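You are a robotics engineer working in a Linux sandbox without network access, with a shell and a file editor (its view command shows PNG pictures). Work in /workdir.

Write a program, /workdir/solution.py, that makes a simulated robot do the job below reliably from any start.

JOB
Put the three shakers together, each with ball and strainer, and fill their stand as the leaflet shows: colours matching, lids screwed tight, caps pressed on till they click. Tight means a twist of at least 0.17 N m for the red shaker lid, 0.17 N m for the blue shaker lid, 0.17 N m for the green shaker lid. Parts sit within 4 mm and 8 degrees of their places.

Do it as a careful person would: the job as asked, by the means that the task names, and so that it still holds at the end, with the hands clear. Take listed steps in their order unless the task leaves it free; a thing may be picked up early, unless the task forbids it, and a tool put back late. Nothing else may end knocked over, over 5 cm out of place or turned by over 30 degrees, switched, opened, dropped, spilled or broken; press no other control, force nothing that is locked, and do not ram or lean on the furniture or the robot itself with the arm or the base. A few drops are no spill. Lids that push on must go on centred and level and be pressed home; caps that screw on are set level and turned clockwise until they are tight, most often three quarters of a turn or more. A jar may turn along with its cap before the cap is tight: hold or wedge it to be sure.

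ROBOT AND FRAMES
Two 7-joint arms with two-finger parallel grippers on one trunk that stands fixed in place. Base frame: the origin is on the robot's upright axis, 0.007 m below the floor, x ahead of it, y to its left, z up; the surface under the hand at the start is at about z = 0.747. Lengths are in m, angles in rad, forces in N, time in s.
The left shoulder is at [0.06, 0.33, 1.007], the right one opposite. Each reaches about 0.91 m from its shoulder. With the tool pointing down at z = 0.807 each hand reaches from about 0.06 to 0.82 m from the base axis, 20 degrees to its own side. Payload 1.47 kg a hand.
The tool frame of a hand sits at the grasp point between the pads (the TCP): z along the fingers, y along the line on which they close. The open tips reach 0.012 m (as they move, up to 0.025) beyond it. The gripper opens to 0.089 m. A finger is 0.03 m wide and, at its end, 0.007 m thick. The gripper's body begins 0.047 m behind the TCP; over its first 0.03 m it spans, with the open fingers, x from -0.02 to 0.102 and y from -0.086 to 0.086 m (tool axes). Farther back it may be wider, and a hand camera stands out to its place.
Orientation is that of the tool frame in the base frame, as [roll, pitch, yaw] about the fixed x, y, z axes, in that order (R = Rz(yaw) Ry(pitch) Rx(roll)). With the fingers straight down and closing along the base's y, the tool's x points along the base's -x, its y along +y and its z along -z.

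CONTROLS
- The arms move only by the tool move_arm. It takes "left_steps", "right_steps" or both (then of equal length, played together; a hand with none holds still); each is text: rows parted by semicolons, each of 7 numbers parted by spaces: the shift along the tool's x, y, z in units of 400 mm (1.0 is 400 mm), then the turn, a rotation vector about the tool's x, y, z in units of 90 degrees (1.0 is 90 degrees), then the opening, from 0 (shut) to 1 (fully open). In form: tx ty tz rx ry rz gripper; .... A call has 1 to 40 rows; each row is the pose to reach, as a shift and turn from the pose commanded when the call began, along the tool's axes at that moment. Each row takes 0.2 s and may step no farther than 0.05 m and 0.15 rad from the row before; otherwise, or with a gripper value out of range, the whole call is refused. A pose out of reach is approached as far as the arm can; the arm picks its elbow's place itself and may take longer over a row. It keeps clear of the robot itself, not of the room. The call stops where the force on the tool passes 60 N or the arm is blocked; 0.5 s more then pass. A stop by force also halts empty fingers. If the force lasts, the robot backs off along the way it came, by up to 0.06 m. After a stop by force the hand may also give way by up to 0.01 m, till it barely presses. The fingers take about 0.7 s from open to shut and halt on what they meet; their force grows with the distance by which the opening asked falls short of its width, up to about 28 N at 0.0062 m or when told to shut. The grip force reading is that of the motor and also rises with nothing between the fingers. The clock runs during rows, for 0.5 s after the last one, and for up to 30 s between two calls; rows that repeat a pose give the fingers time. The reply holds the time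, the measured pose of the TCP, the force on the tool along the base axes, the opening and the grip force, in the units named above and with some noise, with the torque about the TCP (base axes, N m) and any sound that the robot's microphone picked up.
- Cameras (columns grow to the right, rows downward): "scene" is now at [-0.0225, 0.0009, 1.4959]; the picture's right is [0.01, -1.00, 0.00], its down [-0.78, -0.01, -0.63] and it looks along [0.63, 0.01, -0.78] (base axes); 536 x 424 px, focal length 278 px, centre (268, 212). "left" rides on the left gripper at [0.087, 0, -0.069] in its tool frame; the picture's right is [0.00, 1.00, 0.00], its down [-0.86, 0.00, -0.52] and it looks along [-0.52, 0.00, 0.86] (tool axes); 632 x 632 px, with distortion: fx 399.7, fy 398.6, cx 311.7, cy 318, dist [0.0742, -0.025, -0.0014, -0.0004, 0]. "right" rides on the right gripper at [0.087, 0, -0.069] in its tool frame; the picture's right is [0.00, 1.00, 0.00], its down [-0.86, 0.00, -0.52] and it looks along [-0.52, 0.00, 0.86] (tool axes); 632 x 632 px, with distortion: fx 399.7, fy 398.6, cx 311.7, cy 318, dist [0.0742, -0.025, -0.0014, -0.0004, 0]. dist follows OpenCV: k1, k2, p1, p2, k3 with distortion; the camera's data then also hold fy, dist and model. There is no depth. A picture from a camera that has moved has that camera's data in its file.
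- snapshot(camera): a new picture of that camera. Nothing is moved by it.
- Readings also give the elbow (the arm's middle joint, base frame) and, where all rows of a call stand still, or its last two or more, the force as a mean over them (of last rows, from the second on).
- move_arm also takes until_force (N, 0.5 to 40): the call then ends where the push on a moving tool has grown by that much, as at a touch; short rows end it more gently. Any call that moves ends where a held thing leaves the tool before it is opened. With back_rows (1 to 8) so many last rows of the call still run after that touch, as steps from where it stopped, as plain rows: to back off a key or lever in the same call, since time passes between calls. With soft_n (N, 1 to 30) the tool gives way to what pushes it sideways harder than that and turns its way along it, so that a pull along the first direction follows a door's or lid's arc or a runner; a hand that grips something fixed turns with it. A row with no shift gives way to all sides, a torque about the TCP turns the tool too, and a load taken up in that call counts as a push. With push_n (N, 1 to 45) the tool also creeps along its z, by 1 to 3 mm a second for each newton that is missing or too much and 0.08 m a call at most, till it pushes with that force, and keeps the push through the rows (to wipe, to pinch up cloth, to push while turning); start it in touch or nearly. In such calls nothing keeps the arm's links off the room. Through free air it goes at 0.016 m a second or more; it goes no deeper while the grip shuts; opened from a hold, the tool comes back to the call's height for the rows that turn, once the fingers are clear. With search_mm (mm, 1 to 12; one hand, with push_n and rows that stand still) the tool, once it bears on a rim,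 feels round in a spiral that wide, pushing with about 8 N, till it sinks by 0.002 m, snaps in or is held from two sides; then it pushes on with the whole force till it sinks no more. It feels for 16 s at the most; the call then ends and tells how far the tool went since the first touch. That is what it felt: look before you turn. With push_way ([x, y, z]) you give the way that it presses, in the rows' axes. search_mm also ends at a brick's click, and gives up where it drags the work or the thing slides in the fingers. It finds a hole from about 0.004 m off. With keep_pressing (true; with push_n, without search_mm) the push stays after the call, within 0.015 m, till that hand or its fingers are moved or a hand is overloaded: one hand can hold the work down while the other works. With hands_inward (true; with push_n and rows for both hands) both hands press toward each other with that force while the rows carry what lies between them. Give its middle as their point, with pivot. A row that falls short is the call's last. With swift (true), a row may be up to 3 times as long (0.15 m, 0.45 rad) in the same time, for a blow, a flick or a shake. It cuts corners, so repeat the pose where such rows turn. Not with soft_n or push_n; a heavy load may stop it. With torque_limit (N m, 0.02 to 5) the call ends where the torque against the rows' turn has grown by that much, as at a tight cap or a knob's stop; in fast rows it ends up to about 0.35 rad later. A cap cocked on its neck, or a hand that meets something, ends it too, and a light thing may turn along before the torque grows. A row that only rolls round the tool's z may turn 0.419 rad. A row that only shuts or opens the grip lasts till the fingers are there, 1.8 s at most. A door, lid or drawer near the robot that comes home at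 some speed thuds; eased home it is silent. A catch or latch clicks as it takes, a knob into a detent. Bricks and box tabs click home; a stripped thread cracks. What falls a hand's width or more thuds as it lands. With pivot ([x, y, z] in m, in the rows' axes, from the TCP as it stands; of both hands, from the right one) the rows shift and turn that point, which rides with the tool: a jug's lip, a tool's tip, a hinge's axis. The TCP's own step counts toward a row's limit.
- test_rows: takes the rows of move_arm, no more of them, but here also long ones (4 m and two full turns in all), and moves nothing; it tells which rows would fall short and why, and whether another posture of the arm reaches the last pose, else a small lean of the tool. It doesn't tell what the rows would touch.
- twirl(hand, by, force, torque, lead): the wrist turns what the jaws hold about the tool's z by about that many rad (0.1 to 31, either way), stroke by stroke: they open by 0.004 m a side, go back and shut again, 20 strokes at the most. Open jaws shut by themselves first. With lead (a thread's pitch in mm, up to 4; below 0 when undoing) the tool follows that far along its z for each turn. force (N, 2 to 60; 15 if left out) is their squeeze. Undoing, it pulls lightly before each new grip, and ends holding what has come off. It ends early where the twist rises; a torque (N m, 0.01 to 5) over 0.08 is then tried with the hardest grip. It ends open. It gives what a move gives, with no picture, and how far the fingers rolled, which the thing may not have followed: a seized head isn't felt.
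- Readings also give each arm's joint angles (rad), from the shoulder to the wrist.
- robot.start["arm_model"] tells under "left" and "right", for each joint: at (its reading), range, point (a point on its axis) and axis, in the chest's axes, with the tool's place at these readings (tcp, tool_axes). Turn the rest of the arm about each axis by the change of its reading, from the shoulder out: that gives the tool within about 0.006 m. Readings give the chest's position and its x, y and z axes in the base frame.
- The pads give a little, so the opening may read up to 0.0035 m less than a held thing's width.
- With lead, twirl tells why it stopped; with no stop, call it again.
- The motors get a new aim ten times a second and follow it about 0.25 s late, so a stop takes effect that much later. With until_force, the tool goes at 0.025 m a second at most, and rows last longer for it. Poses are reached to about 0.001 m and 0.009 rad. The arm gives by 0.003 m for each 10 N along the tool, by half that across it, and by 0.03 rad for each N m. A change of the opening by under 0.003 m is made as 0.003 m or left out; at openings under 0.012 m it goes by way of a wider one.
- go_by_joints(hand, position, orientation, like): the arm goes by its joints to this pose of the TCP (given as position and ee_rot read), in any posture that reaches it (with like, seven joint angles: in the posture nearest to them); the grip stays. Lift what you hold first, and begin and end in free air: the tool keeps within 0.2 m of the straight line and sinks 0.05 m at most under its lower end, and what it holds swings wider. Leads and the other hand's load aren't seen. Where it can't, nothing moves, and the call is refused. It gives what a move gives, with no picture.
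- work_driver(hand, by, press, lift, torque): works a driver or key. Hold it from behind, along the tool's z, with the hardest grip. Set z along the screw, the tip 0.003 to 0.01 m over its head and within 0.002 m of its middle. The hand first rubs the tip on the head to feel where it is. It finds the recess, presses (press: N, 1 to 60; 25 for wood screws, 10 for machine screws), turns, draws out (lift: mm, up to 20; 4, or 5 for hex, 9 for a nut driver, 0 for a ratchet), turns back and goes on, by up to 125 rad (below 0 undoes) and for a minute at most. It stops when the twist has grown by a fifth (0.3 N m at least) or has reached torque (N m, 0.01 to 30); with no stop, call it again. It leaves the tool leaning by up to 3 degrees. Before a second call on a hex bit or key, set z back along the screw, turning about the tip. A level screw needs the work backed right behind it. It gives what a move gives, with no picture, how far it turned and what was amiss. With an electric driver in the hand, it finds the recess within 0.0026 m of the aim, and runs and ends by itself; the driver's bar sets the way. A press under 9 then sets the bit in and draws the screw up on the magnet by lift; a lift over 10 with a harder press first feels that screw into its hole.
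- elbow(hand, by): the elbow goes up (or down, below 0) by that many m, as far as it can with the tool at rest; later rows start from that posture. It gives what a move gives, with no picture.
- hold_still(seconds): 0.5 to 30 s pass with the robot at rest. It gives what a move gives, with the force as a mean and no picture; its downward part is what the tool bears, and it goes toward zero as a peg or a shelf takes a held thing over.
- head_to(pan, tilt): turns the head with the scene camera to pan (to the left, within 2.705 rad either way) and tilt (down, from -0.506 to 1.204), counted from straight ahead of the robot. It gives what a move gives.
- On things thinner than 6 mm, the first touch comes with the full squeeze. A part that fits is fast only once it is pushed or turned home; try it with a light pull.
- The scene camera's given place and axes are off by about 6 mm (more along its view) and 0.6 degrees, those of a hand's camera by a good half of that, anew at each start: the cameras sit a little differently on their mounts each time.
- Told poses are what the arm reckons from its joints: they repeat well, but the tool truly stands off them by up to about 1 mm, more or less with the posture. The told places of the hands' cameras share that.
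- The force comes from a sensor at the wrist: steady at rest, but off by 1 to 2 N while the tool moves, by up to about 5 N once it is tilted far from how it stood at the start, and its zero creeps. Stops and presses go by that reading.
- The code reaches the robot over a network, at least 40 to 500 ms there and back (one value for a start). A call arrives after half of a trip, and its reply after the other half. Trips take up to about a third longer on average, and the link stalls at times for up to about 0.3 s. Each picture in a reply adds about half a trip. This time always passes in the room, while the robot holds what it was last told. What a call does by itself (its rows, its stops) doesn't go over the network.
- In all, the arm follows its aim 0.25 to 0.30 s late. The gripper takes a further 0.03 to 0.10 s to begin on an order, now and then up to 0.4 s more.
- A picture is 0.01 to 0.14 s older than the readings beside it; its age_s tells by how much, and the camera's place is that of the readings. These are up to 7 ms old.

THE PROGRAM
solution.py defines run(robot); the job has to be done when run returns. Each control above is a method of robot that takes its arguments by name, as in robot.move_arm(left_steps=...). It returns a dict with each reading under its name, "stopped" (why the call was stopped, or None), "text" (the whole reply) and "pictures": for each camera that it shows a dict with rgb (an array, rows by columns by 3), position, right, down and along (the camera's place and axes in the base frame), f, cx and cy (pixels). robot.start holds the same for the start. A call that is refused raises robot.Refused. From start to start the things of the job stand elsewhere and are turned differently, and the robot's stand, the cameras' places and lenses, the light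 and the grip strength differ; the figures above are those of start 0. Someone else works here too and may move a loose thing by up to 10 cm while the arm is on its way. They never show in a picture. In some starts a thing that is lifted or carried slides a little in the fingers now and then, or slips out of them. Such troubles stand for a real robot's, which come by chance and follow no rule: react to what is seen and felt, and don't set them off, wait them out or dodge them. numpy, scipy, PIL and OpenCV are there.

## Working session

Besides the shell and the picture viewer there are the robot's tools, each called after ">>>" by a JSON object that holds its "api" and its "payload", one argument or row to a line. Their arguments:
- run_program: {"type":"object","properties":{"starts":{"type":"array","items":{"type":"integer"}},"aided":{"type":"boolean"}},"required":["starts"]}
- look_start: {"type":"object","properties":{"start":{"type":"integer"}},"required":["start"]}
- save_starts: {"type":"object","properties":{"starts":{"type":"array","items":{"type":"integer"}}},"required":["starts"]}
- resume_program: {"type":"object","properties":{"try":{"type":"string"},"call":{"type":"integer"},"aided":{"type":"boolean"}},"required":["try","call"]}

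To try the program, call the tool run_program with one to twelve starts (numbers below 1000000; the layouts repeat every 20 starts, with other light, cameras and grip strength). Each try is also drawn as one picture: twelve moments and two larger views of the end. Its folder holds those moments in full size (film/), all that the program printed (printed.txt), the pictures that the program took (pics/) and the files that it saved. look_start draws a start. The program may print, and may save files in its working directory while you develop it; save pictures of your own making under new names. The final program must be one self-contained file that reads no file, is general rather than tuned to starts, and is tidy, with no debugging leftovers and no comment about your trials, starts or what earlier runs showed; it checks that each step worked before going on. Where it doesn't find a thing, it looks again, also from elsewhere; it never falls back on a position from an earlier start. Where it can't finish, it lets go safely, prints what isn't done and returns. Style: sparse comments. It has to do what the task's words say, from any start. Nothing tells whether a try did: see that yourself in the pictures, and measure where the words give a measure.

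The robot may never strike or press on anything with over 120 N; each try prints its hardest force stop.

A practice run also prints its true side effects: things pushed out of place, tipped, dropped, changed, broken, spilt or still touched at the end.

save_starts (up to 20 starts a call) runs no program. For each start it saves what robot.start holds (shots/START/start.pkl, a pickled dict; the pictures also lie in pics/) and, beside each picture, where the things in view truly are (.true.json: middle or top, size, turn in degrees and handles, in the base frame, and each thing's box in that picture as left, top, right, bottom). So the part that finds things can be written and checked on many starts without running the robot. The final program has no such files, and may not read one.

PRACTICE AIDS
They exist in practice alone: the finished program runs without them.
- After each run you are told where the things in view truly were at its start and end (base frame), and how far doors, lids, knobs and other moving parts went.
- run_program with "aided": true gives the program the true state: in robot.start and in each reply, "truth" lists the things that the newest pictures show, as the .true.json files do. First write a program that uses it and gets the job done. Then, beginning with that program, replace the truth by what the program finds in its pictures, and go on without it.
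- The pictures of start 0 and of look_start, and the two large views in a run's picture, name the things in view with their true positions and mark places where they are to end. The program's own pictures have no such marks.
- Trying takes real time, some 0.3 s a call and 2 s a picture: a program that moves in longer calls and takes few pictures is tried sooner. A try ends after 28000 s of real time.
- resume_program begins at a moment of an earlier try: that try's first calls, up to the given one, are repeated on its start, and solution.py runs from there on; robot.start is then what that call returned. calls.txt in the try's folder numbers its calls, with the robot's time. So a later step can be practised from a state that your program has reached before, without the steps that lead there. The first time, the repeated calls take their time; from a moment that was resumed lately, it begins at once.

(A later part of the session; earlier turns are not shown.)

```bash
cd /workdir; cat src/b_vision.py
```

```text
class Camera:
    """What has been learnt about a camera: its shift and turn on the mount, and its colour cast."""

    def __init__(self):
        self.mount = np.zeros(6)
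        self.gains = np.ones(3, np.float32)


class View:
    def __init__(self, picture, camera, tool=None, width=OPEN):
        self.picture, self.camera, self.tool, self.width = picture, camera, tool, width
        self.told_axes = Rotation.from_matrix(np.array([picture[k] for k in ("right", "down", "along")]).T).as_matrix()
        self.told_eye = np.array(picture["position"], float)
        self.inks = {}
        self.clear = self.finger_mask()

    @property
    def eye(self):
        return self.told_eye + self.told_axes @ self.camera.mount[:3]

    def project(self, points, nudge=0.0):
        pic, mount = self.picture, self.camera.mount + nudge
        q = ((points - self.told_eye) @ self.told_axes - mount[:3]) @ turn(mount[3:])
        depth = np.maximum(q[..., 2], np.hypot(q[..., 0], q[..., 1]) / 1.7)
        x, y = q[..., 0] / depth, q[..., 1] / depth
        k1, k2, p1, p2, k3 = pic.get("dist", (0, 0, 0, 0, 0))
        rr = x * x + y * y
        edge = np.minimum(rr, 1.5)
        k = 1 + edge * (k1 + edge * (k2 + edge * k3))
        u = pic["cx"] + pic["f"] * (x * k + 2 * p1 * x * y + p2 * (rr + 2 * x * x))
        v = pic["cy"] + pic.get("fy", pic["f"]) * (y * k + p1 * (rr + 2 * y * y) + 2 * p2 * x * y)
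        return np.stack([u, v], -1)

    def finger_mask(self):
        mask = np.ones(self.picture["rgb"].shape[:2], np.uint8)
        if self.tool is not None:
            place, axes = self.tool
            y, z = self.width / 2, tip_length(self.width)
            pad = corners((-0.0155, 0.0155), (y, y + 0.008), (z, z - 0.05))
            back = corners((-0.0155, 0.0155), (y, y + 0.014), (z - 0.014, z - 0.05))
            link = np.vstack([corners((-0.013, 0.013), (y, y + 0.02), (z - 0.041, z - 0.07)),
                              corners((-0.013, 0.013), (y + 0.047,), (z - 0.065, z - 0.09))])
            for side in (1, -1):
                for block in (pad, back, link):
                    hull = cv2.convexHull(self.project(block * (1, side, 1) @ axes.T + place).astype(np.int32))
                    cv2.fillConvexPoly(mask, hull, 0)
        margin = 7 if self.camera.mount.any() or self.tool is None else 31
        return cv2.erode(mask, np.ones((margin, margin), np.uint8)).astype(np.float32)

    def ink(self, name):
        """A picture that is high on things of the named colour."""
        if name not in self.inks:
            r, g, b = cv2.split(cv2.GaussianBlur(self.picture["rgb"].astype(np.float32), (0, 0), 0.8) * self.camera.gains)
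            formulas = {"red": lambda: np.minimum(r - 2 * g + b, r - np.maximum(g, b)),
                        "green": lambda: g - np.maximum(r, b),
                        "blue": lambda: b - np.maximum(r, g),
                        "wood": lambda: np.minimum(r - b, 3 * np.minimum(g - b, r - g)),
                        "tint": lambda: np.ptp([r, g, b], axis=0),
                        "pale": lambda: np.maximum(1.5 * (np.minimum(r, b) - np.median(g[self.clear > 0])), r - g),
                        "mesh": lambda: 2 * ripple((r + g + b) / 3, 4),
                        "black": lambda: 400 - (r + g + b) / 3,
                        "white": lambda: (r + g + b) / 3}
            self.inks[name] = np.maximum(formulas[name](), 0)
        return self.inks[name]

    def pixel_size(self, point):
        return np.linalg.norm(point - self.eye) / self.picture["f"]


def sample(image, pixels):
    pixels = pixels.astype(np.float32).reshape(len(pixels), -1, 2)
    return cv2.remap(image, pixels[..., 0], pixels[..., 1], cv2.INTER_LINEAR)


def disc(radius):
    size = 2 * int(round(radius)) + 1
    return cv2.getStructuringElement(cv2.MORPH_ELLIPSE, (size, size))


def ripple(grey, radius):
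    """How much the brightness swings within fine patterns."""
    return cv2.morphologyEx(grey, cv2.MORPH_CLOSE, disc(radius)) - cv2.morphologyEx(grey, cv2.MORPH_OPEN, disc(radius))


class Plan:
    """A view drawn onto a level plane, as if seen from straight above."""

    def __init__(self, view, z, centre, half, step=0.001, stretch=np.eye(2)):
        self.view, self.z, self.step, self.stretch = view, z, step, stretch
        self.origin = np.array(centre[:2]) - stretch @ (half, half)
        grid = np.mgrid[:int(2 * half / step), :int(2 * half / step)].T @ (step * stretch) + self.origin
        self.points = np.dstack([grid, np.full(grid.shape[:2], z)])
        self.pixels = view.project(self.points)
        self.clear = sample(view.clear, self.pixels) > 0.99
        self.light = self.ink("white")

    def ink(self, name):
        return sample(self.view.ink(name), self.pixels)

    def share(self, name):
        return self.ink(name) / (self.light + 6) * self.clear

    def point(self, cell):
        return np.array([*(self.origin + self.stretch @ cell * self.step), self.z])

    def shadow(self, thing):
        """The cells that the thing covers."""
        mask, eye = np.zeros(self.clear.shape, np.uint8), self.view.eye
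        for r, z0, z1 in DRUMS[thing.kind]:
            way = thing.world(np.vstack([circle(r, z0, n=25), circle(r, z1, n=25)])) - eye
            cells = (eye[:2] + way[:, :2] * (self.z - eye[2]) / np.minimum(way[:, 2:], -0.01) - self.origin) / self.step
            cv2.fillConvexPoly(mask, cv2.convexHull(np.round(cells).astype(np.int32)), 1)
        return (mask > 0) & self.clear

    def ring_match(self, radii):
        """How well each cell does as the centre of rings that are bright inside (outside, if negative)."""
        log = np.log(self.light + 8)
        slope = np.dstack([cv2.Sobel(log, -1, 1, 0), cv2.Sobel(log, -1, 0, 1)]) / 8
        slope *= (cv2.erode(self.clear.astype(np.uint8), disc(2)) / (np.linalg.norm(slope, axis=2) + 0.025))[..., None]
        n = int(max(np.abs(radii)) / self.step) + 3
        way = np.mgrid[-n:n + 1, -n:n + 1].T
        bands = sum(np.sign(r) * np.exp(-(np.linalg.norm(way, axis=2) - abs(r) / self.step) ** 2) for r in radii)
        kernel = -unit(way) * (bands / np.abs(bands).sum())[..., None]
        return sum(cv2.filter2D(slope[..., i], -1, kernel[..., i]) for i in (0, 1))

    def peaks(self, score, least, apart=0.015):
        best = cv2.dilate(score, np.ones((2 * int(apart / self.step) + 1,) * 2, np.uint8))
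        return [(float(score[r, c]), self.point((c, r))) for r, c in np.argwhere((score >= best) & (score > least))]


def spot_coloured(plan, colour, kinds):
    """Things of one colour, told apart by how their silhouettes cover the coloured patches."""
    share, found = plan.share(colour), []
    masks = [cv2.morphologyEx((share > least).astype(np.uint8), cv2.MORPH_OPEN, disc(2)) for least in (0.14, 0.24, 0.36)]
    for contour in (c for mask in masks for c in cv2.findContours(mask, cv2.RETR_EXTERNAL, cv2.CHAIN_APPROX_SIMPLE)[0]):
        if cv2.contourArea(contour) * plan.step ** 2 < 3e-4:
            continue
        patch = cv2.drawContours(np.zeros_like(masks[0]), [contour], -1, 1, -1) > 0
        centre = plan.point(np.argwhere(patch).mean(0)[::-1])
        tried = []
        for kind in kinds:
            thing = Thing(kind, colour, centre)
            scale = 1 - thing.height / 2 / (plan.view.eye[2] - plan.z)
            thing.foot = centre + (1 - scale) * (plan.view.eye - centre) * (1, 1, 0)
            for _ in range(4):
                shadow = plan.shadow(thing)
                if not 0.4 < shadow.sum() / patch.sum() < 2.5:
                    break
                tried.append(((shadow & patch).sum() / (shadow | patch).sum(), thing))
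                thing = replace(thing, foot=thing.foot + scale * (centre - plan.point(np.argwhere(shadow).mean(0)[::-1])))
        score, thing = max(tried, key=lambda t: t[0], default=(0, None))
        if score > 0.7:
            found.append((score, thing))
    return [(score, thing) for score, thing in found if not any(s > score and gap(t.foot, thing.foot) < 0.03 for s, t in found)]


def spot_balls(view, floor, centre, half, on_grey=False):
    """Round patches of fine bright wire with plain table around them."""
    radius = DRUMS["ball"][0][0]
    slope = (centre[:2] - view.eye[:2]) / (view.eye[2] - floor - radius)
    stretch = np.eye(2) + np.outer(unit(slope), unit(slope)) * (np.sqrt(1 + slope @ slope) - 1)
    plan = Plan(view, floor + radius, centre, half, stretch=stretch)
    grey, clear = np.clip(plan.light, 0, 255).astype(np.uint8), cv2.erode(plan.clear.astype(np.uint8), disc(1))
    ground = cv2.medianBlur(grey, 45) + np.float32(10)
    busy = np.where(clear, np.clip(ripple(grey, 3) / ground / 0.13 - 0.35, 0, 1), np.float32(0.4))
    glint = cv2.morphologyEx(grey, cv2.MORPH_TOPHAT, disc(3)) / ground * (grey + np.float32(10) > 1.04 * ground) * clear
    out = np.linalg.norm(np.mgrid[-26:27, -26:27], axis=0) * plan.step
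    inside, around = (out < radius) * (0.3 + out / radius), (out > radius + 0.002) & (out < radius + 0.009)
    score = cv2.filter2D(busy, -1, inside / inside.sum() - around / around.sum())
    score *= np.minimum(cv2.blur((glint > 0.06).astype(np.float32), (31, 31)) / 0.06, 1)
    score *= ground < 1.55 * np.percentile(view.ink("white")[::4, ::4], 75)
    if on_grey:
        score *= cv2.blur(np.float32(plan.share("tint") > 0.2), (101, 101)) < 0.45
    return [(s, Thing("ball", "wire", p - UP * radius)) for s, p in plan.peaks(score, 0.25)]


def spot(view, kind, floor, on_grey=False):
    """Likely upright things of one kind that stand at the height floor, as (score, thing)."""
    if kind == "ball":
        return spot_balls(view, floor, view.eye, 0.36, on_grey)
    if kind in ("strainer", "tub"):
        z, radii, least = (0.003, (0.0225, -0.0195, 0.0135, -0.011), 0.3) if kind == "strainer" else (0.084, (0.027,), 0.42)
        plan = Plan(view, floor + z, view.eye, 0.36)
        return [(s, Thing(kind, "white", p - UP * z)) for s, p in plan.peaks(plan.ring_match(radii), least)]
    plan = Plan(view, floor, view.eye, 0.46, 0.0015)
    kinds = ("cap", "lid", kind)
    return [hit for colour in COLOURS for hit in spot_coloured(plan, colour, kinds)]


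@dataclass
class Edges:
    """Points of a thing's outline, with the edge that the picture shows near each."""
    view: View
    points: np.ndarray
    normals: np.ndarray
    targets: np.ndarray
    looked: int

    def errors(self, thing, nudge=0.0):
        return ((self.view.project(thing.world(self.points), nudge) - self.targets) * self.normals).sum(1)

    def close(self, thing, pixels):
        return (np.abs(self.errors(thing)) < max(pixels, 0.0006 / self.view.pixel_size(thing.middle))).sum()


def find_edges(view, thing, reach, others=()):
    reach = max(2.5, reach / view.pixel_size(thing.middle))
    offsets = np.arange(-np.ceil(reach) - 1.5, np.ceil(reach) + 1.6, 0.5)
    eye, parts, looked = view.eye, [], 0
    others = [other for other in others if other.hides(np.linspace(thing.foot, thing.at(thing.height), 5), eye, thing.radius).any()]
    for line, ink in thing.outline(eye):
        points = (line[1:] + line[:-1]) / 2
        world = thing.world(points)
        pixels = view.project(world)
        normals = unit(np.diff(view.project(thing.world(line)), axis=0))[:, ::-1] * (-1, 1)
        strips = pixels[:, None] + offsets[:, None] * normals[:, None]
        shown = sample(view.clear, strips).min(1) > 0.99
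        if shown.any():
            shown &= ~thing.hides(world, eye, -0.0005)
            for other in others:
                shown &= ~other.hides(world, eye, 0.002)
        profile = sample(view.ink(ink), strips)
        fall = profile[:, :-2] - profile[:, 2:]
        before, here, after = fall[:, :-2], fall[:, 1:-1], fall[:, 2:]
        merit = here * (here >= before) * (here > after) * np.exp(-0.7 * (offsets[2:-2] / reach) ** 2)
        at = np.arange(len(points)), merit.argmax(1)
        shift = offsets[2:-2][at[1]] + 0.25 * (after[at] - before[at]) / np.maximum(2 * here[at] - before[at] - after[at], 1e-6)
        good = shown & (merit[at] > 0.6 + 0.012 * sample(view.ink("white"), pixels)[:, 0])
        parts.append((points[good], normals[good], (pixels + shift[:, None] * normals)[good]))
        looked += shown.sum()
    return Edges(view, *map(np.concatenate, zip(*parts)), looked)


def slopes(function):
    """Derivatives of a function of a small shift and turn."""
    here = function(np.zeros(6))
    return np.stack([(function(step) - here) / 1e-5 for step in np.eye(6) * 1e-5], -1)


def robust_step(jacobian, errors, drift, spread):
    """The step that cancels the errors (pixels), held back by the expected spread of each unknown."""
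    step, stiffness = np.zeros(len(spread)), 1 / np.maximum(spread, 1e-7) ** 2
    for scale in (4.0, 2.0, 1.0, 0.6, 0.6):
        weighted = jacobian.T / (1 + ((errors + jacobian @ step) / scale) ** 2)
        step = -np.linalg.solve(weighted @ jacobian + np.diag(stiffness), weighted @ errors + stiffness * drift)
    return step


def fit(views, thing, spread, reach=0.005, others=(), frame=np.eye(3)):
    """Snaps a thing's outline onto the pictures. Gives the thing and the share of the outline that was found."""
    if thing.kind == "ball":
        hits = [hit for view in views if gap(view.eye, thing.foot) < 0.36 for hit in spot_balls(view, thing.foot[2], thing.foot, 0.06)]
        rated = agree(views, [hit for hit in hits if gap(hit[1].foot, thing.foot) < 2 * reach], others)
        return rated[0][::-1] if rated else (thing, 0.0)
    drift, basis = np.zeros(6), np.kron(np.eye(2), frame)
    for share in (1, 0.7, 0.4, 0.2, 0.1):
        found = [find_edges(view, thing, reach * share, others) for view in views]
        views = [edges.view for edges in found if edges.looked] or views[:1]

        def errors(step):
            moved = thing.moved(basis @ step)
            return np.concatenate([edges.errors(moved) for edges in found])

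        step = robust_step(slopes(errors), errors(np.zeros(6)), drift, np.array(spread, float))
        thing, drift = thing.moved(basis @ step), drift + step
    close, looked = sum(edges.close(thing, 1.2) for edges in found), sum(edges.looked for edges in found)
    # A load may hide nearly all of the stand, which then has the benefit of the doubt.
    return thing, (close + (thing.kind == "stand") * 0.5 * max(30 - looked, 0)) / max(looked, 30)


def calibrate(views, things):
    """Adjusts the cameras' mounts, the table's height and the things' places until all views agree."""
    cameras = list(dict.fromkeys(view.camera for view in views))
    marks = [thing for thing in things if thing.kind in ("stand", "lid", "cap", "strainer", "tub")]
    first = 6 * len(cameras)
    spread = np.array(([0.003] * 3 + [0.006] * 3) * len(cameras) + [0.02] * (3 * len(marks) + 1))
    sights = [(i, thing, view) for i, thing in enumerate(marks) for view in views]
    sights += [(None, Fingers("fingers", "black", *view.tool), View(view.picture, view.camera)) for view in views]
    for reach in (0.008, 0.006, 0.004, 0.003, 0.002, 0.001, 0.001):
        rows, errors = [], []
        for i, thing, view in sights:
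            edges = find_edges(view, thing, reach / 2) if i is None else find_edges(view, thing, reach, set(things) - {thing})
            if len(edges.points) < 20:
                continue
            block, k = np.zeros((len(edges.points), len(spread))), 6 * cameras.index(view.camera)
            block[:, k:k + 6] = slopes(lambda step: edges.errors(thing, step))
            if i is not None:
                by_thing = slopes(lambda step: edges.errors(thing.moved(step)))
                block[:, first + 3 * i:first + 3 * i + 3] = by_thing[:, (0, 1, 5)] * (1, 1, thing.kind == "stand")
                block[:, -1] = by_thing[:, 2]
            rows.append(block)
            errors.append(edges.errors(thing))
        drift = np.concatenate([camera.mount for camera in cameras] + [np.zeros(len(spread) - first)])
        step = robust_step(np.vstack(rows), np.concatenate(errors), drift, spread)
        for k, camera in enumerate(cameras):
            camera.mount = camera.mount + step[6 * k:6 * k + 6]
        for thing, (x, y, yaw) in zip(marks, step[first:-1].reshape(-1, 3)):
            thing.foot, thing.axes = thing.foot + (x, y, 0), turn(UP * yaw) @ thing.axes
        for thing in things:
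            thing.foot = thing.foot + UP * step[-1]
    for view in views:
        view.clear = view.finger_mask()
    return np.median(np.abs(np.concatenate(errors)))


def balance_colours(views, floor):
    """Takes the table for grey."""
    for camera in {view.camera for view in views}:
        own, tones = [view for view in views if view.camera is camera], []
        for view in own:
            plan = Plan(view, floor, (0.56, 0.0), 0.16, 0.004)
            tones.append(sample(view.picture["rgb"], plan.pixels)[plan.clear] + 1.0)
        tones = np.vstack(tones)
        camera.gains = np.median(tones.mean(1, keepdims=True) / tones, axis=0).astype(np.float32)
        for view in own:
            view.inks.clear()


def match_from_above(views, shapes, z, band, others=()):
    """The shapes, shifted to where their silhouettes at the height z fit their colour in all views, best first."""
    ink, cover, count, found = {"tub": "pale", "strainer": "mesh"}.get(shapes[0].kind, shapes[0].colour), 0, 0, []
    for view in views:
        plan = Plan(view, z, (0.66, 0.0), 0.8, 0.003)
        cover, count = cover + np.clip(plan.share(ink) / 0.3 - 0.5, 0, 1), count + plan.clear
    cover = cover / np.maximum(count, 1)
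    free = np.min([other.distance(plan.points) > 0.008 for other in others] + [cover >= 0], axis=0)
    for shape in shapes:
        cells = (shape.skin() - shape.middle)[:, :2] / plan.step
        n = int(np.abs(cells).max()) + band + 2
        hull = cv2.convexHull(np.round(16 * (cells + n)).astype(np.int32))
        mask = cv2.fillConvexPoly(np.zeros((2 * n + 1,) * 2, np.uint8), hull, 1, shift=4)
        inside, around = mask - cv2.erode(mask, disc(band)), cv2.dilate(mask, disc(band)) - mask
        score = cv2.filter2D(cover, -1, inside / inside.sum() - around / around.sum()) * free
        found += [(s, replace(shape, foot=shape.foot + (p - shape.middle) * (1, 1, 0))) for s, p in plan.peaks(score, 0.2, 0.06)]
    return sorted(found, key=lambda hit: -hit[0])


def spot_fallen(views, thing, floor, others):
    """Likely poses of a thing that has fallen onto the table."""
    for lean in RESTS[thing.kind]:
        shape = replace(thing, foot=np.zeros(3), axes=turn((0, lean, 0)))
        yaws = np.radians(np.arange(0, 360, 15 if 0 < lean < 3 else 360))
        shapes = [replace(shape, foot=UP * (floor - shape.bottom), axes=turn(UP * yaw) @ shape.axes) for yaw in yaws]
        hits = match_from_above(views, shapes, shapes[0].middle[2], 3, others)
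        hits.sort(key=lambda hit: gap(hit[1].foot, thing.foot) - hit[0])
        yield from (shape for _, shape in hits[:len(yaws) + 2])


def weigh(views, thing, spread, others=()):
    """Fits the thing to the nearest views. Gives how much more of its outline shows than would by chance, and the thing."""
    views = sorted(views, key=lambda view: np.linalg.norm(view.eye - thing.middle) - shows(view, thing, ()))[:6]
    thing, share = fit(views, thing, spread, 0.008, others)
    found = [find_edges(view, thing, 0, others) for view in views]
    return (share > 0.5) * sum(edges.close(thing, 0.8) - 0.35 * edges.looked for edges in found) - 15, thing


def spot_stand(views, floor):
    shapes = [Thing("stand", "wood", UP * floor, turn(UP * yaw)) for yaw in np.radians(np.arange(0, 180, 2))]
    hits = [stand for score, stand in match_from_above(views, shapes, floor + BOXES["stand"][2], 5) if score > 0.45]

    def labels_seen(stand):
        side = [view for view in views if stand.local(view.eye)[1] < -0.1]
        return sum(sample(view.ink(colour), view.project(stand.world(corners([HOLES[colour][0]], [-0.045], (0.008, 0.016, 0.024))))).sum()
                   for view in side for colour in COLOURS)

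    return max(hits[0], hits[0].moved(HALF_TURN), key=labels_seen) if hits else None


def spot_leaflet(view, floor):
    """The best match of the leaflet's outline to a bright sheet in the picture."""
    a, b, h = BOXES["leaflet"]
    edge = np.vstack([line[2::5] for line, _ in Thing("leaflet", "white", np.zeros(3)).outline(UP)]) - UP * h
    inward = -0.007 * np.sign(edge) * (np.abs(edge) > (a - 1e-6, b - 1e-6, 1))
    middles = corners(np.arange(0.6, 1.15, 0.007), np.arange(-0.6, 0.6, 0.007), [floor + b * np.sin(LEAFLET_LEAN)])
    log, best = np.log(view.ink("white") + 8), (0, None)
    for yaw in np.radians(np.arange(-120, -59, 3)):
        axes = turn(UP * yaw) @ turn((LEAFLET_LEAN, 0, 0))
        inner, outer = (sample(log, view.project(middles[:, None] + (edge + s * inward) @ axes.T)) for s in (1, -1))
        score = (np.clip((inner - outer) / 0.25, -1, 1) * (outer > 0)).mean(1)
        if score.max() > best[0]:
            best = score.max(), Thing("leaflet", "white", middles[score.argmax()] - h * axes[:, 2], axes)
    return best[1] if best[0] > 0.45 else None


def wire_in(view, cup):
    """How much the brightness varies on the cup's floor, seen from above."""
    light = Plan(view, cup.foot[2] + 0.021, cup.foot, 0.011, 0.0005).light
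    return light.std() / (light.mean() + 6)


def shows(view, thing, others):
    points = thing.world(circle(thing.radius, thing.height / 2, n=9))
    hidden = sum(other.hides(points, view.eye, 0.0) for other in others)
    return gap(view.eye, thing.foot) < 0.36 and np.all(sample(view.clear, view.project(points)) > 0.99) and not np.any(hidden)


def agree(views, hits, others):
    """Merges the hits of several views and rates each place by the views that should show it, best first."""
    hits = [(score, thing) for score, thing in hits if all(other.distance(thing.middle) > thing.radius * 0.85 for other in others)]
    rated = []
    while hits:
        groups = [[hit for hit in hits if gap(hit[1].foot, thing.foot) < 0.012] for _, thing in hits]
        group = max(groups, key=lambda g: sum(score for score, _ in g))
        hits = [hit for hit in hits if hit not in group]
        thing = replace(group[0][1], foot=np.median([t.foot for _, t in group], axis=0))
        chances = max(len(group), sum(shows(view, thing, others) for view in views))
        rated.append((sum(score for score, _ in group) / min(chances + 1, len(views)), thing))
    return sorted(rated, key=lambda hit: -hit[0])
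```

```bash
cd /workdir; cat src/a_model.py
```

```text
"""Puts the three shakers together and fills their stand, in the order of the leaflet."""
from collections import Counter
from contextlib import contextmanager, suppress
from dataclasses import dataclass, field, replace
from functools import cache, partial
from itertools import product, takewhile

import cv2
import numpy as np
from scipy.spatial.transform import Rotation

UP = np.array([0.0, 0.0, 1.0])
COLOURS = ("red", "blue", "green")
SIDES = {"left": 1, "right": -1}
OPEN = 0.0887
CAMERA = np.array([0.087, 0.0, -0.069])
FINGER_EDGES = (((0.0151, 0.0507, 0.0101), (0.0151, 0.0467, 0.0101), 7),
                ((0.011, 0.04444, 0.0102), (-0.011, 0.04444, 0.0102), 13),
                ((-0.0148, 0.0446, 0.006), (-0.0148, 0.0446, -0.02), 13))

# Round parts are stacks of drums (radius, bottom, top); rings are edges (radius, height) on top,
# with a negative radius where the material lies outside.
DRUMS = {
    "cup": ((0.024, 0.0, 0.141), (0.02625, 0.141, 0.155)),
    "ball": ((0.0172, 0.0, 0.0344),),
    "strainer": ((0.0225, 0.0, 0.003), (0.006, 0.003, 0.021)),
    "lid": ((0.0298, 0.0, 0.026), (0.0095, 0.026, 0.042)),
    "cap": ((0.0131, 0.0, 0.018),),
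    "tub": ((0.026, 0.0, 0.068), (0.027, 0.068, 0.084)),
    "loose shaker": ((0.024, 0.0, 0.148), (0.0298, 0.148, 0.174), (0.0095, 0.174, 0.19)),
    "shaker": ((0.024, 0.0, 0.142), (0.0298, 0.142, 0.168), (0.0095, 0.168, 0.184)),
    "capped shaker": ((0.024, 0.0, 0.142), (0.0298, 0.142, 0.168), (0.0131, 0.168, 0.188)),
}
RINGS = {
    "cup": ((-0.0235, 0.155), (-0.0212, 0.142), (0.0212, 0.004)),
    "strainer": ((-0.01965, 0.003),),
    "lid": ((-0.0077, 0.042),),
    "loose shaker": ((-0.0077, 0.19),),
    "shaker": ((-0.0077, 0.184),),
    "tub": ((0.027, 0.084),),
}
UNDER_RINGS = {"strainer": -0.01965, "lid": -0.0273, "cap": -0.0105, "tub": 0.026}
TUB_BAND = ((0.026, 0.04, -1), (0.027, 0.068, 1))
# The leans at which a part comes to rest after a fall, flat or propped on the stand.
RESTS = {"cup": (1.56, 1.3, 1.8), "strainer": (0, 2.35, 3.14), "lid": (0, 1.57, 2.49, 3.14), "cap": (0, 1.57, 3.14),
         "tub": (1.56, 1.05, 3.14), "loose shaker": (1.53,), "shaker": (1.53, 1.3, 1.8)}
BOXES = {"stand": (0.178, 0.045, 0.032), "leaflet": (0.212, 0.15, 0.26)}
LEAFLET_LEAN = 1.047
HOLES = {"red": (-0.135, 0.0253), "blue": (-0.045, 0.0253), "green": (0.045, 0.0253), "white": (0.135, 0.0273)}
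HOLE_FLOOR = 0.008
# Where the stand can be pinched beside its holes, and how the jaws are turned there.
WALLS = [(x, y, 0.0) for x, _ in HOLES.values() for y in (0.033, -0.033)] + [(0.168, 0.0, np.pi / 2)]
BORE, BEVEL = 0.0215, 0.002
FILLING = ("ball", "strainer", "lid", "cap")
STAGES = ("cup", "cup", "cup", "loose shaker", "capped shaker")

# Width between the pads, height of the grip and how far the finger tips reach past the part's axis.
GRIPS = {
    "cup": (0.0515, 0.147, 0.02),
    "ball": (0.0344, 0.0, 0.012),
    "strainer": (0.0121, 0.0, 0.012),
    "lid": (0.0593, 0.017, 0.012),
    "cap": (0.0267, 0.014, 0.012),
    "tub": (0.054, 0.076, 0.018),
    "loose shaker": (0.0593, 0.162, 0.018),
    "shaker": (0.0593, 0.156, 0.018),
    "stand": (0.024, 0.026, 0.012),
}
RIM_GRIP = (0.045, 0.0015, 0.008)
SIDE_GRIP = (0.0471, 0.08, 0.016)
SCREW_GRIP = (0.0593, 0.156, 0.011)
SEATS = {"ball": 0.154, "strainer": 0.142, "lid": 0.148, "cap": 0.172}
TILTS = (0.0, 0.2, -0.25, 0.4, 0.6, 0.8, 1.0, 1.2)
MID_TILT = 0.35
# The cost of a grip that can carry a fallen part but not right it.
AWKWARD = 6.0
MOST_TILT = {"cup": 1.2, "ball": 1.0, "strainer": 0.8, "lid": 0.8, "cap": 0.6, "tub": 1.0, "loose shaker": 1.0, "shaker": 1.0}
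GAPE, LET_GO, WALL_GAPE = 0.024, 0.012, 0.046
PITCH, TIGHT = 0.004, 0.4
FINGER_ROOM, LINK_RADIUS = 0.0055, 0.042
HOVER = 0.045
NUDGES = ((0, 0), (0, 0), (0.0018, 0), (-0.0018, 0), (0, 0.0015), (0, -0.0015))
# Height over the rim, shift and lean of a part that dips one side past the rim, is drawn against it and levels out.
HOOK = ((0.009, -0.003, 0.15), (0.0015, -0.003, 0.15), (0.0015, 0.002, 0.15), (-0.003, 0.002, 0.0), (-0.003, 0.0, 0.0))
REST = (0.0, -0.68, -0.38, 2.2, -0.24, 1.59, -0.34)

# How far a fit may shift and turn a thing, and the share of an outline that proves it.
STANDING = (0.01, 0.01, 0.001, 0, 0, 0)
TURNING = (0.01, 0.01, 0, 0, 0, 0.1)
SLIDING = (0.003, 0, 0.003, 0, 0.1, 0)
FREE = (0.003, 0.003, 0.003, 0.1, 0.1, 0)
TUMBLING = (0.01, 0.01, 0.002, 0.03, 0.03, 0.3)
HALF_TURN = np.array([0, 0, 0, 0, 0, np.pi])
SURE = 0.35

# Camera places, yaws and tilts from which the left hand looks over the table; the right one mirrors them.
SURVEY = ((0.38, 0.42, 1.15, 0, 0.54), (0.58, 0.44, 1.15, 0, 0.54), (0.77, 0.4, 1.16, 0, 0.65),
          (0.76, 0.13, 1.16, -0.2, 0.65), (0.56, 0.12, 1.15, -0.2, 0.54), (0.38, 0.13, 1.15, -0.2, 0.54),
          (0.5, 0.08, 1.13, -1.9, 0.3), (0.6, 0.3, 1.11, 1.2, 0.25), (0.58, 0.28, 1.33, 0, 0.6))
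LOG = []  #DEV


class Trouble(Exception):
    """A step went wrong; it may be tried again."""


class Moved(Trouble):
    """A thing was found at a new place; the step has to be planned again."""


def unit(v):
    return v / np.maximum(np.linalg.norm(v, axis=-1, keepdims=True), 1e-12)


def turn(rotvec):
    return cv2.Rodrigues(np.asarray(rotvec, float))[0]


def gap(a, b):
    return float(np.hypot(a[0] - b[0], a[1] - b[1]))


def wrap(angle):
    return (angle + np.pi) % (2 * np.pi) - np.pi


def circle(radius, z, start=0.0, end=2 * np.pi, n=49):
    a = np.linspace(start, end, n)
    return np.stack([abs(radius) * np.cos(a), radius * np.sin(a), np.full(n, z)], -1)


def corners(xs, ys, zs):
    return np.array([(x, y, z) for x in xs for y in ys for z in zs])


def tip_length(width):
    """How far the finger tips stand beyond the TCP at this opening."""
    return np.sqrt(0.055 ** 2 - (width / 2 - 0.0089) ** 2) - 0.030


@dataclass(eq=False)
class Thing:
    kind: str
    colour: str
    foot: np.ndarray
    axes: np.ndarray = field(default_factory=lambda: np.eye(3))
    contents: tuple = ()
    fast: bool = False
    shaken: bool = False

    def __str__(self):
        return f"{self.colour} {self.kind}" if self.colour in COLOURS else self.kind

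    @property
    def height(self):
        return BOXES[self.kind][2] if self.kind in BOXES else DRUMS[self.kind][-1][2]

    @property
    def radius(self):
        return np.hypot(*BOXES[self.kind][:2]) if self.kind in BOXES else max(d[0] for d in DRUMS[self.kind])

    @property
    def lean(self):
        return np.arccos(np.clip(self.axes[2, 2], -1, 1))

    @property
    def fallen(self):
        return self.lean > 0.4

    @property
    def grip(self):
        return RIM_GRIP if self.kind == "strainer" and self.fallen else GRIPS[self.kind]

    @property
    def middle(self):
        return self.at(self.height / 2)

    @property
    def bottom(self):
        drums = DRUMS.get(self.kind, ((0, 0, 0),))
        return self.foot[2] + min(z * self.axes[2, 2] - r * np.hypot(*self.axes[2, :2]) for r, *ends in drums for z in ends)

    def at(self, height):
        return self.foot + height * self.axes[:, 2]

    def world(self, points):
        return points @ self.axes.T + self.foot

    def local(self, points):
        return (points - self.foot) @ self.axes

    def shifted(self, by):
        return replace(self, foot=self.foot + by)

    def moved(self, step):
        """The thing shifted by step[:3] and turned about its middle by step[3:]."""
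        axes = turn(step[3:]) @ self.axes
        return replace(self, foot=self.middle + step[:3] - axes[:, 2] * self.height / 2, axes=axes)

    def put(self, like):
        self.foot, self.axes = like.foot, like.axes

    def skin(self):
        """Points all over the thing, from the top down."""
        if self.kind in BOXES:
            a, b, h = BOXES[self.kind]
            return self.world(corners(np.linspace(-a, a, 19), np.linspace(-b, b, 6), np.linspace(h, 0, 2 + int(h / 0.02))))
        return self.world(np.vstack([circle(r, z, n=11) for r, z0, z1 in DRUMS[self.kind][::-1]
                                     for z in np.linspace(z1, z0, 2 + int((z1 - z0) / 0.03))]))

    def distance(self, points):
        q = self.local(points)
        if self.kind in BOXES:
            a, b, h = BOXES[self.kind]
            parts = [np.abs(q - UP * h / 2) - (a, b, h / 2)]
        elif self.kind == "ball":
            return np.linalg.norm(points - self.middle, axis=-1) - self.radius
        else:
            out = np.hypot(q[..., 0], q[..., 1])
            parts = [np.stack([out - r, np.abs(q[..., 2] - (z0 + z1) / 2) - (z1 - z0) / 2], -1)
                     for r, z0, z1 in DRUMS[self.kind]]
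        return np.min([np.linalg.norm(np.maximum(d, 0), axis=-1) + np.minimum(d.max(-1), 0) for d in parts], axis=0)

    def hides(self, points, eye, margin):
        """Which of the points lie behind this thing, seen from the eye."""
        hidden = np.zeros(len(points), bool)
        q = self.local(points)
        way = self.local(eye) - q
        if self.kind in BOXES:
            a, b, h = BOXES[self.kind]
            walls = np.array([(-a, -b, 0), (a, b, h)]) + [[-margin], [margin]]
            t0, t1 = np.sort((walls[:, None] - q) / (way + 1e-12), axis=0)
            return np.maximum(t0.max(1), 0) < np.minimum(t1.min(1), 1)
        rise = np.where(np.abs(way[:, 2]) < 1e-9, 1e-9, way[:, 2])
        nearest = -(q[:, :2] * way[:, :2]).sum(1) / ((way[:, :2] ** 2).sum(1) + 1e-12)
        for r, z0, z1 in DRUMS.get(self.kind, ()):
            t0, t1 = np.clip(np.sort([(z0 - margin - q[:, 2]) / rise, (z1 + margin - q[:, 2]) / rise], axis=0), 0, 1)
            closest = q[:, :2] + np.clip(nearest, t0, t1)[:, None] * way[:, :2]
            hidden |= (t1 > t0) & (np.linalg.norm(closest, axis=1) < r + margin)
        if self.kind == "cup":
            at_mouth = q + way * ((self.height - q[:, 2]) / rise)[:, None]
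            hidden &= np.maximum(np.hypot(*at_mouth.T[:2]), np.hypot(*q.T[:2])) > BORE
        return hidden

    def outline(self, eye):
        """Lines (points in the thing's frame, ink) that run anticlockwise round the ink."""
        eye = self.local(eye)
        if self.kind in BOXES:
            a, b, h = BOXES[self.kind]
            ends = [(a, b, h), (-a, b, h), (-a, -b, h), (a, -b, h)]
            lines = [(np.linspace(ends[i - 1], ends[i], 30), self.colour) for i in range(4)]
            if self.kind == "leaflet":
                return lines
            shows = (eye[0] < a, eye[1] < b, eye[0] > -a, eye[1] > -b)
            rims = [(circle(-r, h) + (x, 0, 0), "white") for x, r in HOLES.values()]
            return [line for line, shown in zip(lines, shows) if shown] + rims
        if self.kind == "ball":
            way = eye - UP * self.radius
            sine = self.radius / np.linalg.norm(way)
            across = unit(np.cross(way, (0.6, 0.8, 0.0)))
            frame = np.array([across, np.cross(unit(way), across), unit(way)])
            return [(circle(self.radius * np.sqrt(1 - sine ** 2), self.radius * sine) @ frame + UP * self.radius, "wire")]
        facing, away = np.arctan2(eye[1], eye[0]), np.hypot(eye[0], eye[1])
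        lines = [circle(r, z) for r, z in RINGS.get(self.kind, ())[:3 - len(self.contents)] if eye[2] > z + 0.01]
        under = [(circle(-UNDER_RINGS[self.kind], 0), "white")] if unit(eye)[2] < -0.25 and self.kind in UNDER_RINGS else []
        drums = () if self.kind == "tub" and self.lean < 0.5 else DRUMS[self.kind]
        if self.kind == "tub":
            lines += [circle(r, z, facing - way, facing + way, 21) for r, z, way in TUB_BAND]
        for i, (r, z0, z1) in enumerate(drums):
            if r < self.radius / 2 and not (self.fallen and abs(unit(eye)[2]) < 0.4):
                continue
            half = np.arccos(min(1.0, r / max(away, 1e-9)))
            near, far = (facing - half, facing + half), (facing + half, facing + 2 * np.pi - half)
            top = circle(r, z1, *(far if eye[2] > z1 else near[::-1]), n=33)
            bottom = circle(r, z0, *far[::-1], n=33) if eye[2] < z0 else circle(r, z0, *near, n=21)
            if r == DRUMS["lid"][0][0]:
                outward = unit(top * (1, 1, 0))
                top += BEVEL * (UP - outward) * np.clip(0.5 - 3 * (unit(eye - top) * (outward + UP)).sum(1), 0, 1)[:, None]
            if (i + 1 == len(drums) or drums[i + 1][0] < r) and (half > 0.3 or eye[2] > z1):
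                lines.append(top)
            if half > 0.3:
                n = 3 + int((z1 - z0) / 0.008)
                lines += [np.linspace(top[-1], bottom[0], n), np.linspace(bottom[-1], top[0], n)]
            if i == 0 and (half > 0.3 or eye[2] < z0):
                lines.append(bottom)
        return [(line, self.colour) for line in lines] + under


class Fingers(Thing):
    """A hand's own open fingers, at the pose of its tool."""
    height = 0.0

    def hides(self, points, eye, margin):
        return np.zeros(len(points), bool)

    def outline(self, eye):
        lines = [np.linspace(a, b, n) for a, b, n in FINGER_EDGES]
        return [(line, "black") for line in lines] + [(line[::-1] * (1, -1, 1), "black") for line in lines]
```

```bash
cd /workdir; cat src/c_motion.py
```

```text
@dataclass
class Pose:
    """A tool pose with level jaws: the fingers lean outward by the tilt, in the direction of the yaw."""
    place: np.ndarray
    yaw: float = 0.0
    tilt: float = 0.0

    @property
    def axes(self):
        c, s, ct, st = np.cos(self.yaw), np.sin(self.yaw), np.cos(self.tilt), np.sin(self.tilt)
        return np.array([[c * ct, s, c * st], [s * ct, -c, s * st], [st, 0, -ct]])

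    @property
    def ahead(self):
        return np.array([np.cos(self.yaw), np.sin(self.yaw), 0.0])

    def shifted(self, by):
        return replace(self, place=self.place + by)

    def towards(self, end, step, swing):
        """Even steps from here to the end pose."""
        way, yaw, tilt = end.place - self.place, end.yaw - self.yaw, end.tilt - self.tilt
        n = 1 + int(max(np.linalg.norm(way) / step, np.hypot(yaw, tilt) / swing))
        return [Pose(self.place + s * way, self.yaw + s * yaw, self.tilt + s * tilt) for s in np.arange(1, n + 1) / n]


def grip_pose(thing, yaw, tilt, grip=None):
    width, height, depth = grip or thing.grip
    lowest = thing.bottom + FINGER_ROOM / (1 + thing.fallen) + depth * np.cos(tilt) + 0.015 * abs(np.sin(tilt))
    pose = Pose(thing.at(height), yaw, tilt)
    return pose.shifted(pose.axes[:, 2] * (depth - tip_length(width)) + UP * max(0, lowest - pose.place[2]))


def eye_pose(eye, yaw, tilt):
    pose = Pose(np.array(eye, float), yaw, tilt)
    return pose.shifted(-pose.axes @ CAMERA)


@cache
def hand_points(width):
    y, tip = width / 2, tip_length(width)
    blocks = (((-0.015, 0.015), (y, y + 0.007), (tip - 0.012, tip), 0.008),
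              ((-0.015, 0.015), (y, y + 0.014), (tip - 0.042, tip - 0.012), 0.015),
              ((-0.015, 0.015), (y, y + 0.021), (tip - 0.06, tip - 0.042), 0.015),
              ((-0.02, 0.02), (0.01, y + 0.043), (-0.085, -0.047), 0.02),
              ((-0.055, 0.04), (0.012, 0.052), (-0.325, -0.077), 0.026),
              ((0.02, 0.112), (0.008, 0.025), (-0.11, -0.053), 0.02))
    half = np.vstack([corners(*(np.linspace(a, b, 2 + int((b - a) / step - 0.01)) for a, b in spans))
                      for *spans, step in blocks])
    return np.vstack([half, half * (1, -1, 1)])


class Link:
    """The robot and its latest readings."""

    def __init__(self, robot):
        self.robot, self.reply = robot, robot.start

    def ask(self, control, **arguments):
        try:
            return getattr(self.robot, control)(**arguments)
        except self.robot.Refused as refusal:
            raise Trouble(f"{control} was refused ({refusal})") from None

    def move(self, control, **arguments):
        self.reply = self.ask(control, **arguments)
        return self.reply

    def picture(self, camera):
        return self.ask("snapshot", camera=camera)["pictures"][camera]


class Hand:
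    def __init__(self, link, name):
        self.link, self.name, self.side = link, name, SIDES[name]
        self.shoulder = np.array([0.06, 0.33 * self.side, 1.007])
        self.home = Pose(np.array([0.3, 0.5 * self.side, 1.1]))
        self.camera = Camera()
        self.opening = OPEN
        self.load = self.in_hand = self.aim = self.pose = None
        self.heard = ""
        self.sync(self.roll)

    def reading(self, name):
        return np.array(self.link.reply[f"{self.name}_{name}"], float)

    def sync(self, yaw):
        """Takes the measured pose for the commanded one, with the full turns of this yaw."""
        place, axes = self.aim = self.tool
        measured = np.arctan2(axes[0, 1], -axes[1, 1])
        self.pose = Pose(place, yaw + wrap(measured - yaw), np.arctan2(axes[2, 0], -axes[2, 2]))

    @property
    def roll(self):
        return self.side * self.reading("joint angles")[6]

    @property
    def tool(self):
        return self.reading("position"), Rotation.from_euler("xyz", self.reading("ee_rot")).as_matrix()

    @property
    def links(self):
        """Points inside the wrist and the forearm, from the joint angles."""
        model, joints = self.link.robot.start["arm_model"][self.name], []
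        axes, shift = np.eye(3), np.array(self.link.robot.start["chest position"])
        for point, axis, angle in zip(model["point"], model["axis"], self.reading("joint angles") - model["at"]):
            joints.append((axes @ point + shift, self.side * axes @ axis))
            axes = axes @ turn(np.multiply(axis, angle))
            shift = joints[-1][0] - axes @ point
        (_, back), (wrist, outward) = joints[4:6]
        return wrist + np.array([(0, -0.025), (0, 0.055), (0.06, 0.055), (0.11, 0.03), (0.15, 0), (0.22, 0), (0.3, 0)]) @ (back, outward)

    def take(self, thing):
        """Notes where the thing sits in the fingers."""
        place, axes = self.tool
        self.heard = ""
        self.load, self.in_hand = thing, replace(thing, foot=(thing.foot - place) @ axes, axes=axes.T @ thing.axes)

    def carrying(self, foot, yaw, lean=0.0):
        """The pose that holds the load with its foot at this place, upright or leaning back."""
        axis = self.in_hand.axes[:, 2]
        pose = Pose(foot, yaw, MID_TILT + wrap(np.arctan2(axis[0], -axis[2]) - MID_TILT) + lean)
        return pose.shifted(-pose.axes @ self.in_hand.foot)

    def look(self):
        return View(self.link.picture(self.name), self.camera, self.tool, float(self.reading("width")))

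    def play(self, poses, **options):
        place, axes = self.aim
        rows = np.array([(*(pose.place - place) @ axes / 0.4, *Rotation.from_matrix(axes.T @ pose.axes).as_rotvec() / (np.pi / 2))
                         for pose in poses])
        parts = 1 + int(max(np.linalg.norm(rows[0, :3]) / 0.12, np.linalg.norm(rows[0, 3:]) / 0.094))
        rows = np.vstack([np.outer(np.arange(1, parts) / parts, rows[0]), rows])
        steps = ";".join(" ".join(f"{value:.6f}" for value in (*row, min(self.opening / OPEN, 1.0))) for row in rows)
        reply = self.link.move("move_arm", **{f"{self.name}_steps": steps}, **options)
        place, axes = self.tool
        self.pose = poses[-1]
        self.heard += reply["text"].partition("heard:")[2].partition("\n")[0]
        miss = place - self.pose.place, Rotation.from_matrix(axes @ self.pose.axes.T).as_rotvec()
        arrived = not reply["stopped"] and np.linalg.norm(miss[0]) < 0.005 and np.linalg.norm(miss[1]) < 0.05
        if arrived:
            # Each call lands with its own small error, so only a part of the miss belongs to the aim.
            self.aim = self.pose.place + 0.4 * miss[0], turn(0.4 * miss[1]) @ self.pose.axes
        else:
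            self.sync(min(poses, key=lambda pose: np.linalg.norm(pose.place - place) + np.linalg.norm(pose.axes - axes)).yaw)
        if self.load:
            self.load.foot, self.load.axes = place + axes @ self.in_hand.foot, axes @ self.in_hand.axes
            if self.reading("width") < self.load.grip[0] - 0.007:
                lost, self.load = self.load, None
                raise Trouble(f"the {lost} slipped out of the fingers")
        return arrived

    def follow(self, path, step=0.035, swing=0.13, **options):
        """Moves through the poses and tells whether it got to the last."""
        poses = [pose for start, end in zip([self.pose] + path, path) for pose in start.towards(end, step, swing)]
        poses.append(path[-1])
        count = min(38, int(2.8 / swing))
        return all(self.play(poses[i:i + count], **options) for i in range(0, len(poses), count))

    def go(self, *path, **options):
        if not self.follow(list(path), **options):
            raise Trouble(f"the {self.name} arm fell short ({self.link.reply['stopped'] or 'out of reach'})")

    def lower(self, pose, step=0.005):
        """Sinks towards the pose until it touches something. Gives the height that is left."""
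        for _ in range(4):
            before = self.pose.place[2]
            if self.follow([pose], step=step, swing=0.07, until_force=3 + 200 * step) or before - self.pose.place[2] < 0.0015:
                break
            if self.pose.place[2] - pose.place[2] < 0.005:
                break
        return self.tool[0][2] - pose.place[2]

    def screw(self, by, torque):
        """Turns what is between the jaws clockwise, stroke by stroke. Tells whether the twist rose to the torque."""
        offset = self.pose.yaw - self.roll
        reply = self.link.move("twirl", hand=self.name, by=by, lead=PITCH * 1000, torque=torque, force=20)
        dev_say(self, f"   twirl {reply['stopped']} {reply.get('fingers rolled')} dz {(self.tool[0][2] - self.pose.place[2]) * 1000:.1f}")  #DEV
        self.sync(offset + self.roll)
        return "torque" in (reply["stopped"] or "")

    @property
    def twisted(self):
        shoulder, forearm, wrist = self.reading("joint angles")[[0, 4, 5]]
        return shoulder > 1.5 or abs(forearm) > 1.8 or wrist < 0

    def unwind(self):
        """Brings the arm, at home, back into its usual posture, if need be by way of a place nearby."""
        turned = Rotation.from_matrix(self.home.axes).as_euler("xyz").tolist()
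        for shift in ((0, 0, 0), (0.12, 0, 0.06), (0.1, -0.15, 0.12), (0, 0.08, 0.15)):
            if np.abs(self.reading("joint angles") - REST).max() > 0.6:
                with suppress(Trouble):
                    place = self.home.place + np.multiply(shift, (1, self.side, 1))
                    self.link.move("go_by_joints", hand=self.name, position=place.tolist(), orientation=turned, like=list(REST))
                    self.sync(0.0)
                    self.go(self.home)

    def raise_elbow(self, height):
        by = height - self.reading("elbow")[2]
        if by > 0.01:
            self.link.move("elbow", hand=self.name, by=float(by))
            self.aim = self.tool

    def jaws(self, opening):
        self.opening = opening
        self.play([self.pose] * 4)
        return float(self.reading("width"))

    def bearing(self, place):
        return np.arctan2(place[1] - self.shoulder[1], place[0] - self.shoulder[0])

    def wrist(self, pose):
        along = pose.axes[:, 2]
        flange = pose.place - 0.247 * along
        back = self.shoulder - flange
        return flange + 0.076 * unit(back - along * (back @ along))

    def slack(self, pose):
        """How much farther the arm could stretch, or fold. The upper arm doesn't swing inward of straight ahead."""
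        way = self.wrist(pose) - self.shoulder
        stretch, inward = np.linalg.norm(way), max(0.11, 0.09 * way[0] - self.side * way[1])
        along = np.sqrt(max(stretch ** 2 - inward ** 2, 0))
        return min(0.338 - np.hypot(along - 0.293, inward - 0.0525), stretch - 0.17)

    def within_reach(self, pose):
        for _ in range(60):
            if self.slack(pose) >= 0:
                break
            inward = np.sign(gap(self.wrist(pose), self.shoulder) - 0.3) * unit((self.shoulder - pose.place) * (1, 1, 0))
            pose = pose.shifted(0.004 * inward)
        return pose

    def clearance(self, pose, width, obstacles, load=None):
        points = hand_points(round(float(min(width, OPEN)), 3))
        if load:
            points = np.vstack([points, load.skin()])
        points = points @ pose.axes.T + pose.place
        wrist = self.wrist(pose)
        back = unit(self.shoulder + UP * 0.1 - wrist)
        ways = np.outer((0, 0.06, 0.12, 0.18), back), np.outer((-0.07, -0.14), pose.axes[:, 2])
        hanging = pose.place - pose.axes @ (0.076 * (pose.tilt < 1.5), 0, 0.247)
        inward = self.side * np.cross(UP, back)
        forearm = np.vstack([wrist + np.vstack(ways) - 0.025 * inward, wrist + 0.02 * inward, hanging])
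        spine = pose.place - np.outer((0.04, 0.13, 0.22), pose.axes[:, 2])
        room = 0.1
        for thing in obstacles:
            rough = thing.distance(np.vstack([forearm, spine, points[-1]]))
            room = min(room, rough[:8].min() - 0.065, thing.distance(points).min() if rough[8:].min() < 0.16 else room)
        return room

    def route(self, end, obstacles):
        """The lowest way to the pose that keeps clear of things."""
        load = self.in_hand if self.load else None
        width = self.reading("width") if load else max(self.opening, self.reading("width"))
        wanted = min(0.025, *(0.8 * self.clearance(pose, width, obstacles, load) for pose in (self.pose, end)))
        low, best = max(self.pose.place[2], end.place[2]), (-1.0, None)
        for z in np.arange(low, max(low, 1.12) + 0.05, 0.04):
            turns = [self.pose] + [pose.shifted(UP * (z - pose.place[2])) for pose in (self.pose, end)] + [end]
            legs = [[self.within_reach(pose) for pose in a.towards(b, 0.034, 0.125)] for a, b in zip(turns, turns[1:])]
            room = min(self.clearance(pose, width, obstacles, load) for leg in legs for pose in leg)
            if room > best[0]:
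                best = room, [pose for leg in legs for pose in leg + leg[-1:]] + [end]
            if room >= wanted:
                break
        if best[0] < min(0.003, wanted - 0.003):
            raise Trouble(f"there is no clear way for the {self.name} hand")
        return best[1]

    def best_yaw(self, thing, tilt, room, obstacles, budget):
        """The cost and yaw of the best grip on the thing with this tilt, with the jaws opened by room."""
        bearing, best = self.bearing(thing.foot), (np.inf, None)
        offs = [(off, 0.0) for off in sorted(np.arange(-11, 12) * 0.2, key=abs)]
        if thing.fallen and thing.lean < 3:
            righting = np.arctan2(thing.axes[1, 2], thing.axes[0, 2]) + np.pi * (tilt > MID_TILT) - bearing
            offs = [(wrap(righting), 0.0), (wrap(righting + np.pi), AWKWARD)]
        for off, cost in offs:
            cost += abs(off) * (0.15 + 0.4 * abs(tilt))
            if cost >= min(budget, best[0]) or abs(off) * max(abs(tilt), 0.45) > 1.1:
                continue
            pose = grip_pose(thing, bearing + off, tilt)
            slack = min(self.slack(pose), self.slack(pose.shifted(UP * HOVER)))
            if slack > 0:
                clear = self.clearance(pose, thing.grip[0] + room, obstacles)
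                cost += 12 * max(0, 0.03 - slack) + (max(0, 0.026 - clear) / 0.018) ** 2
                if clear > 0.005 and cost < best[0]:
                    best = cost, pose.yaw
        return best
```

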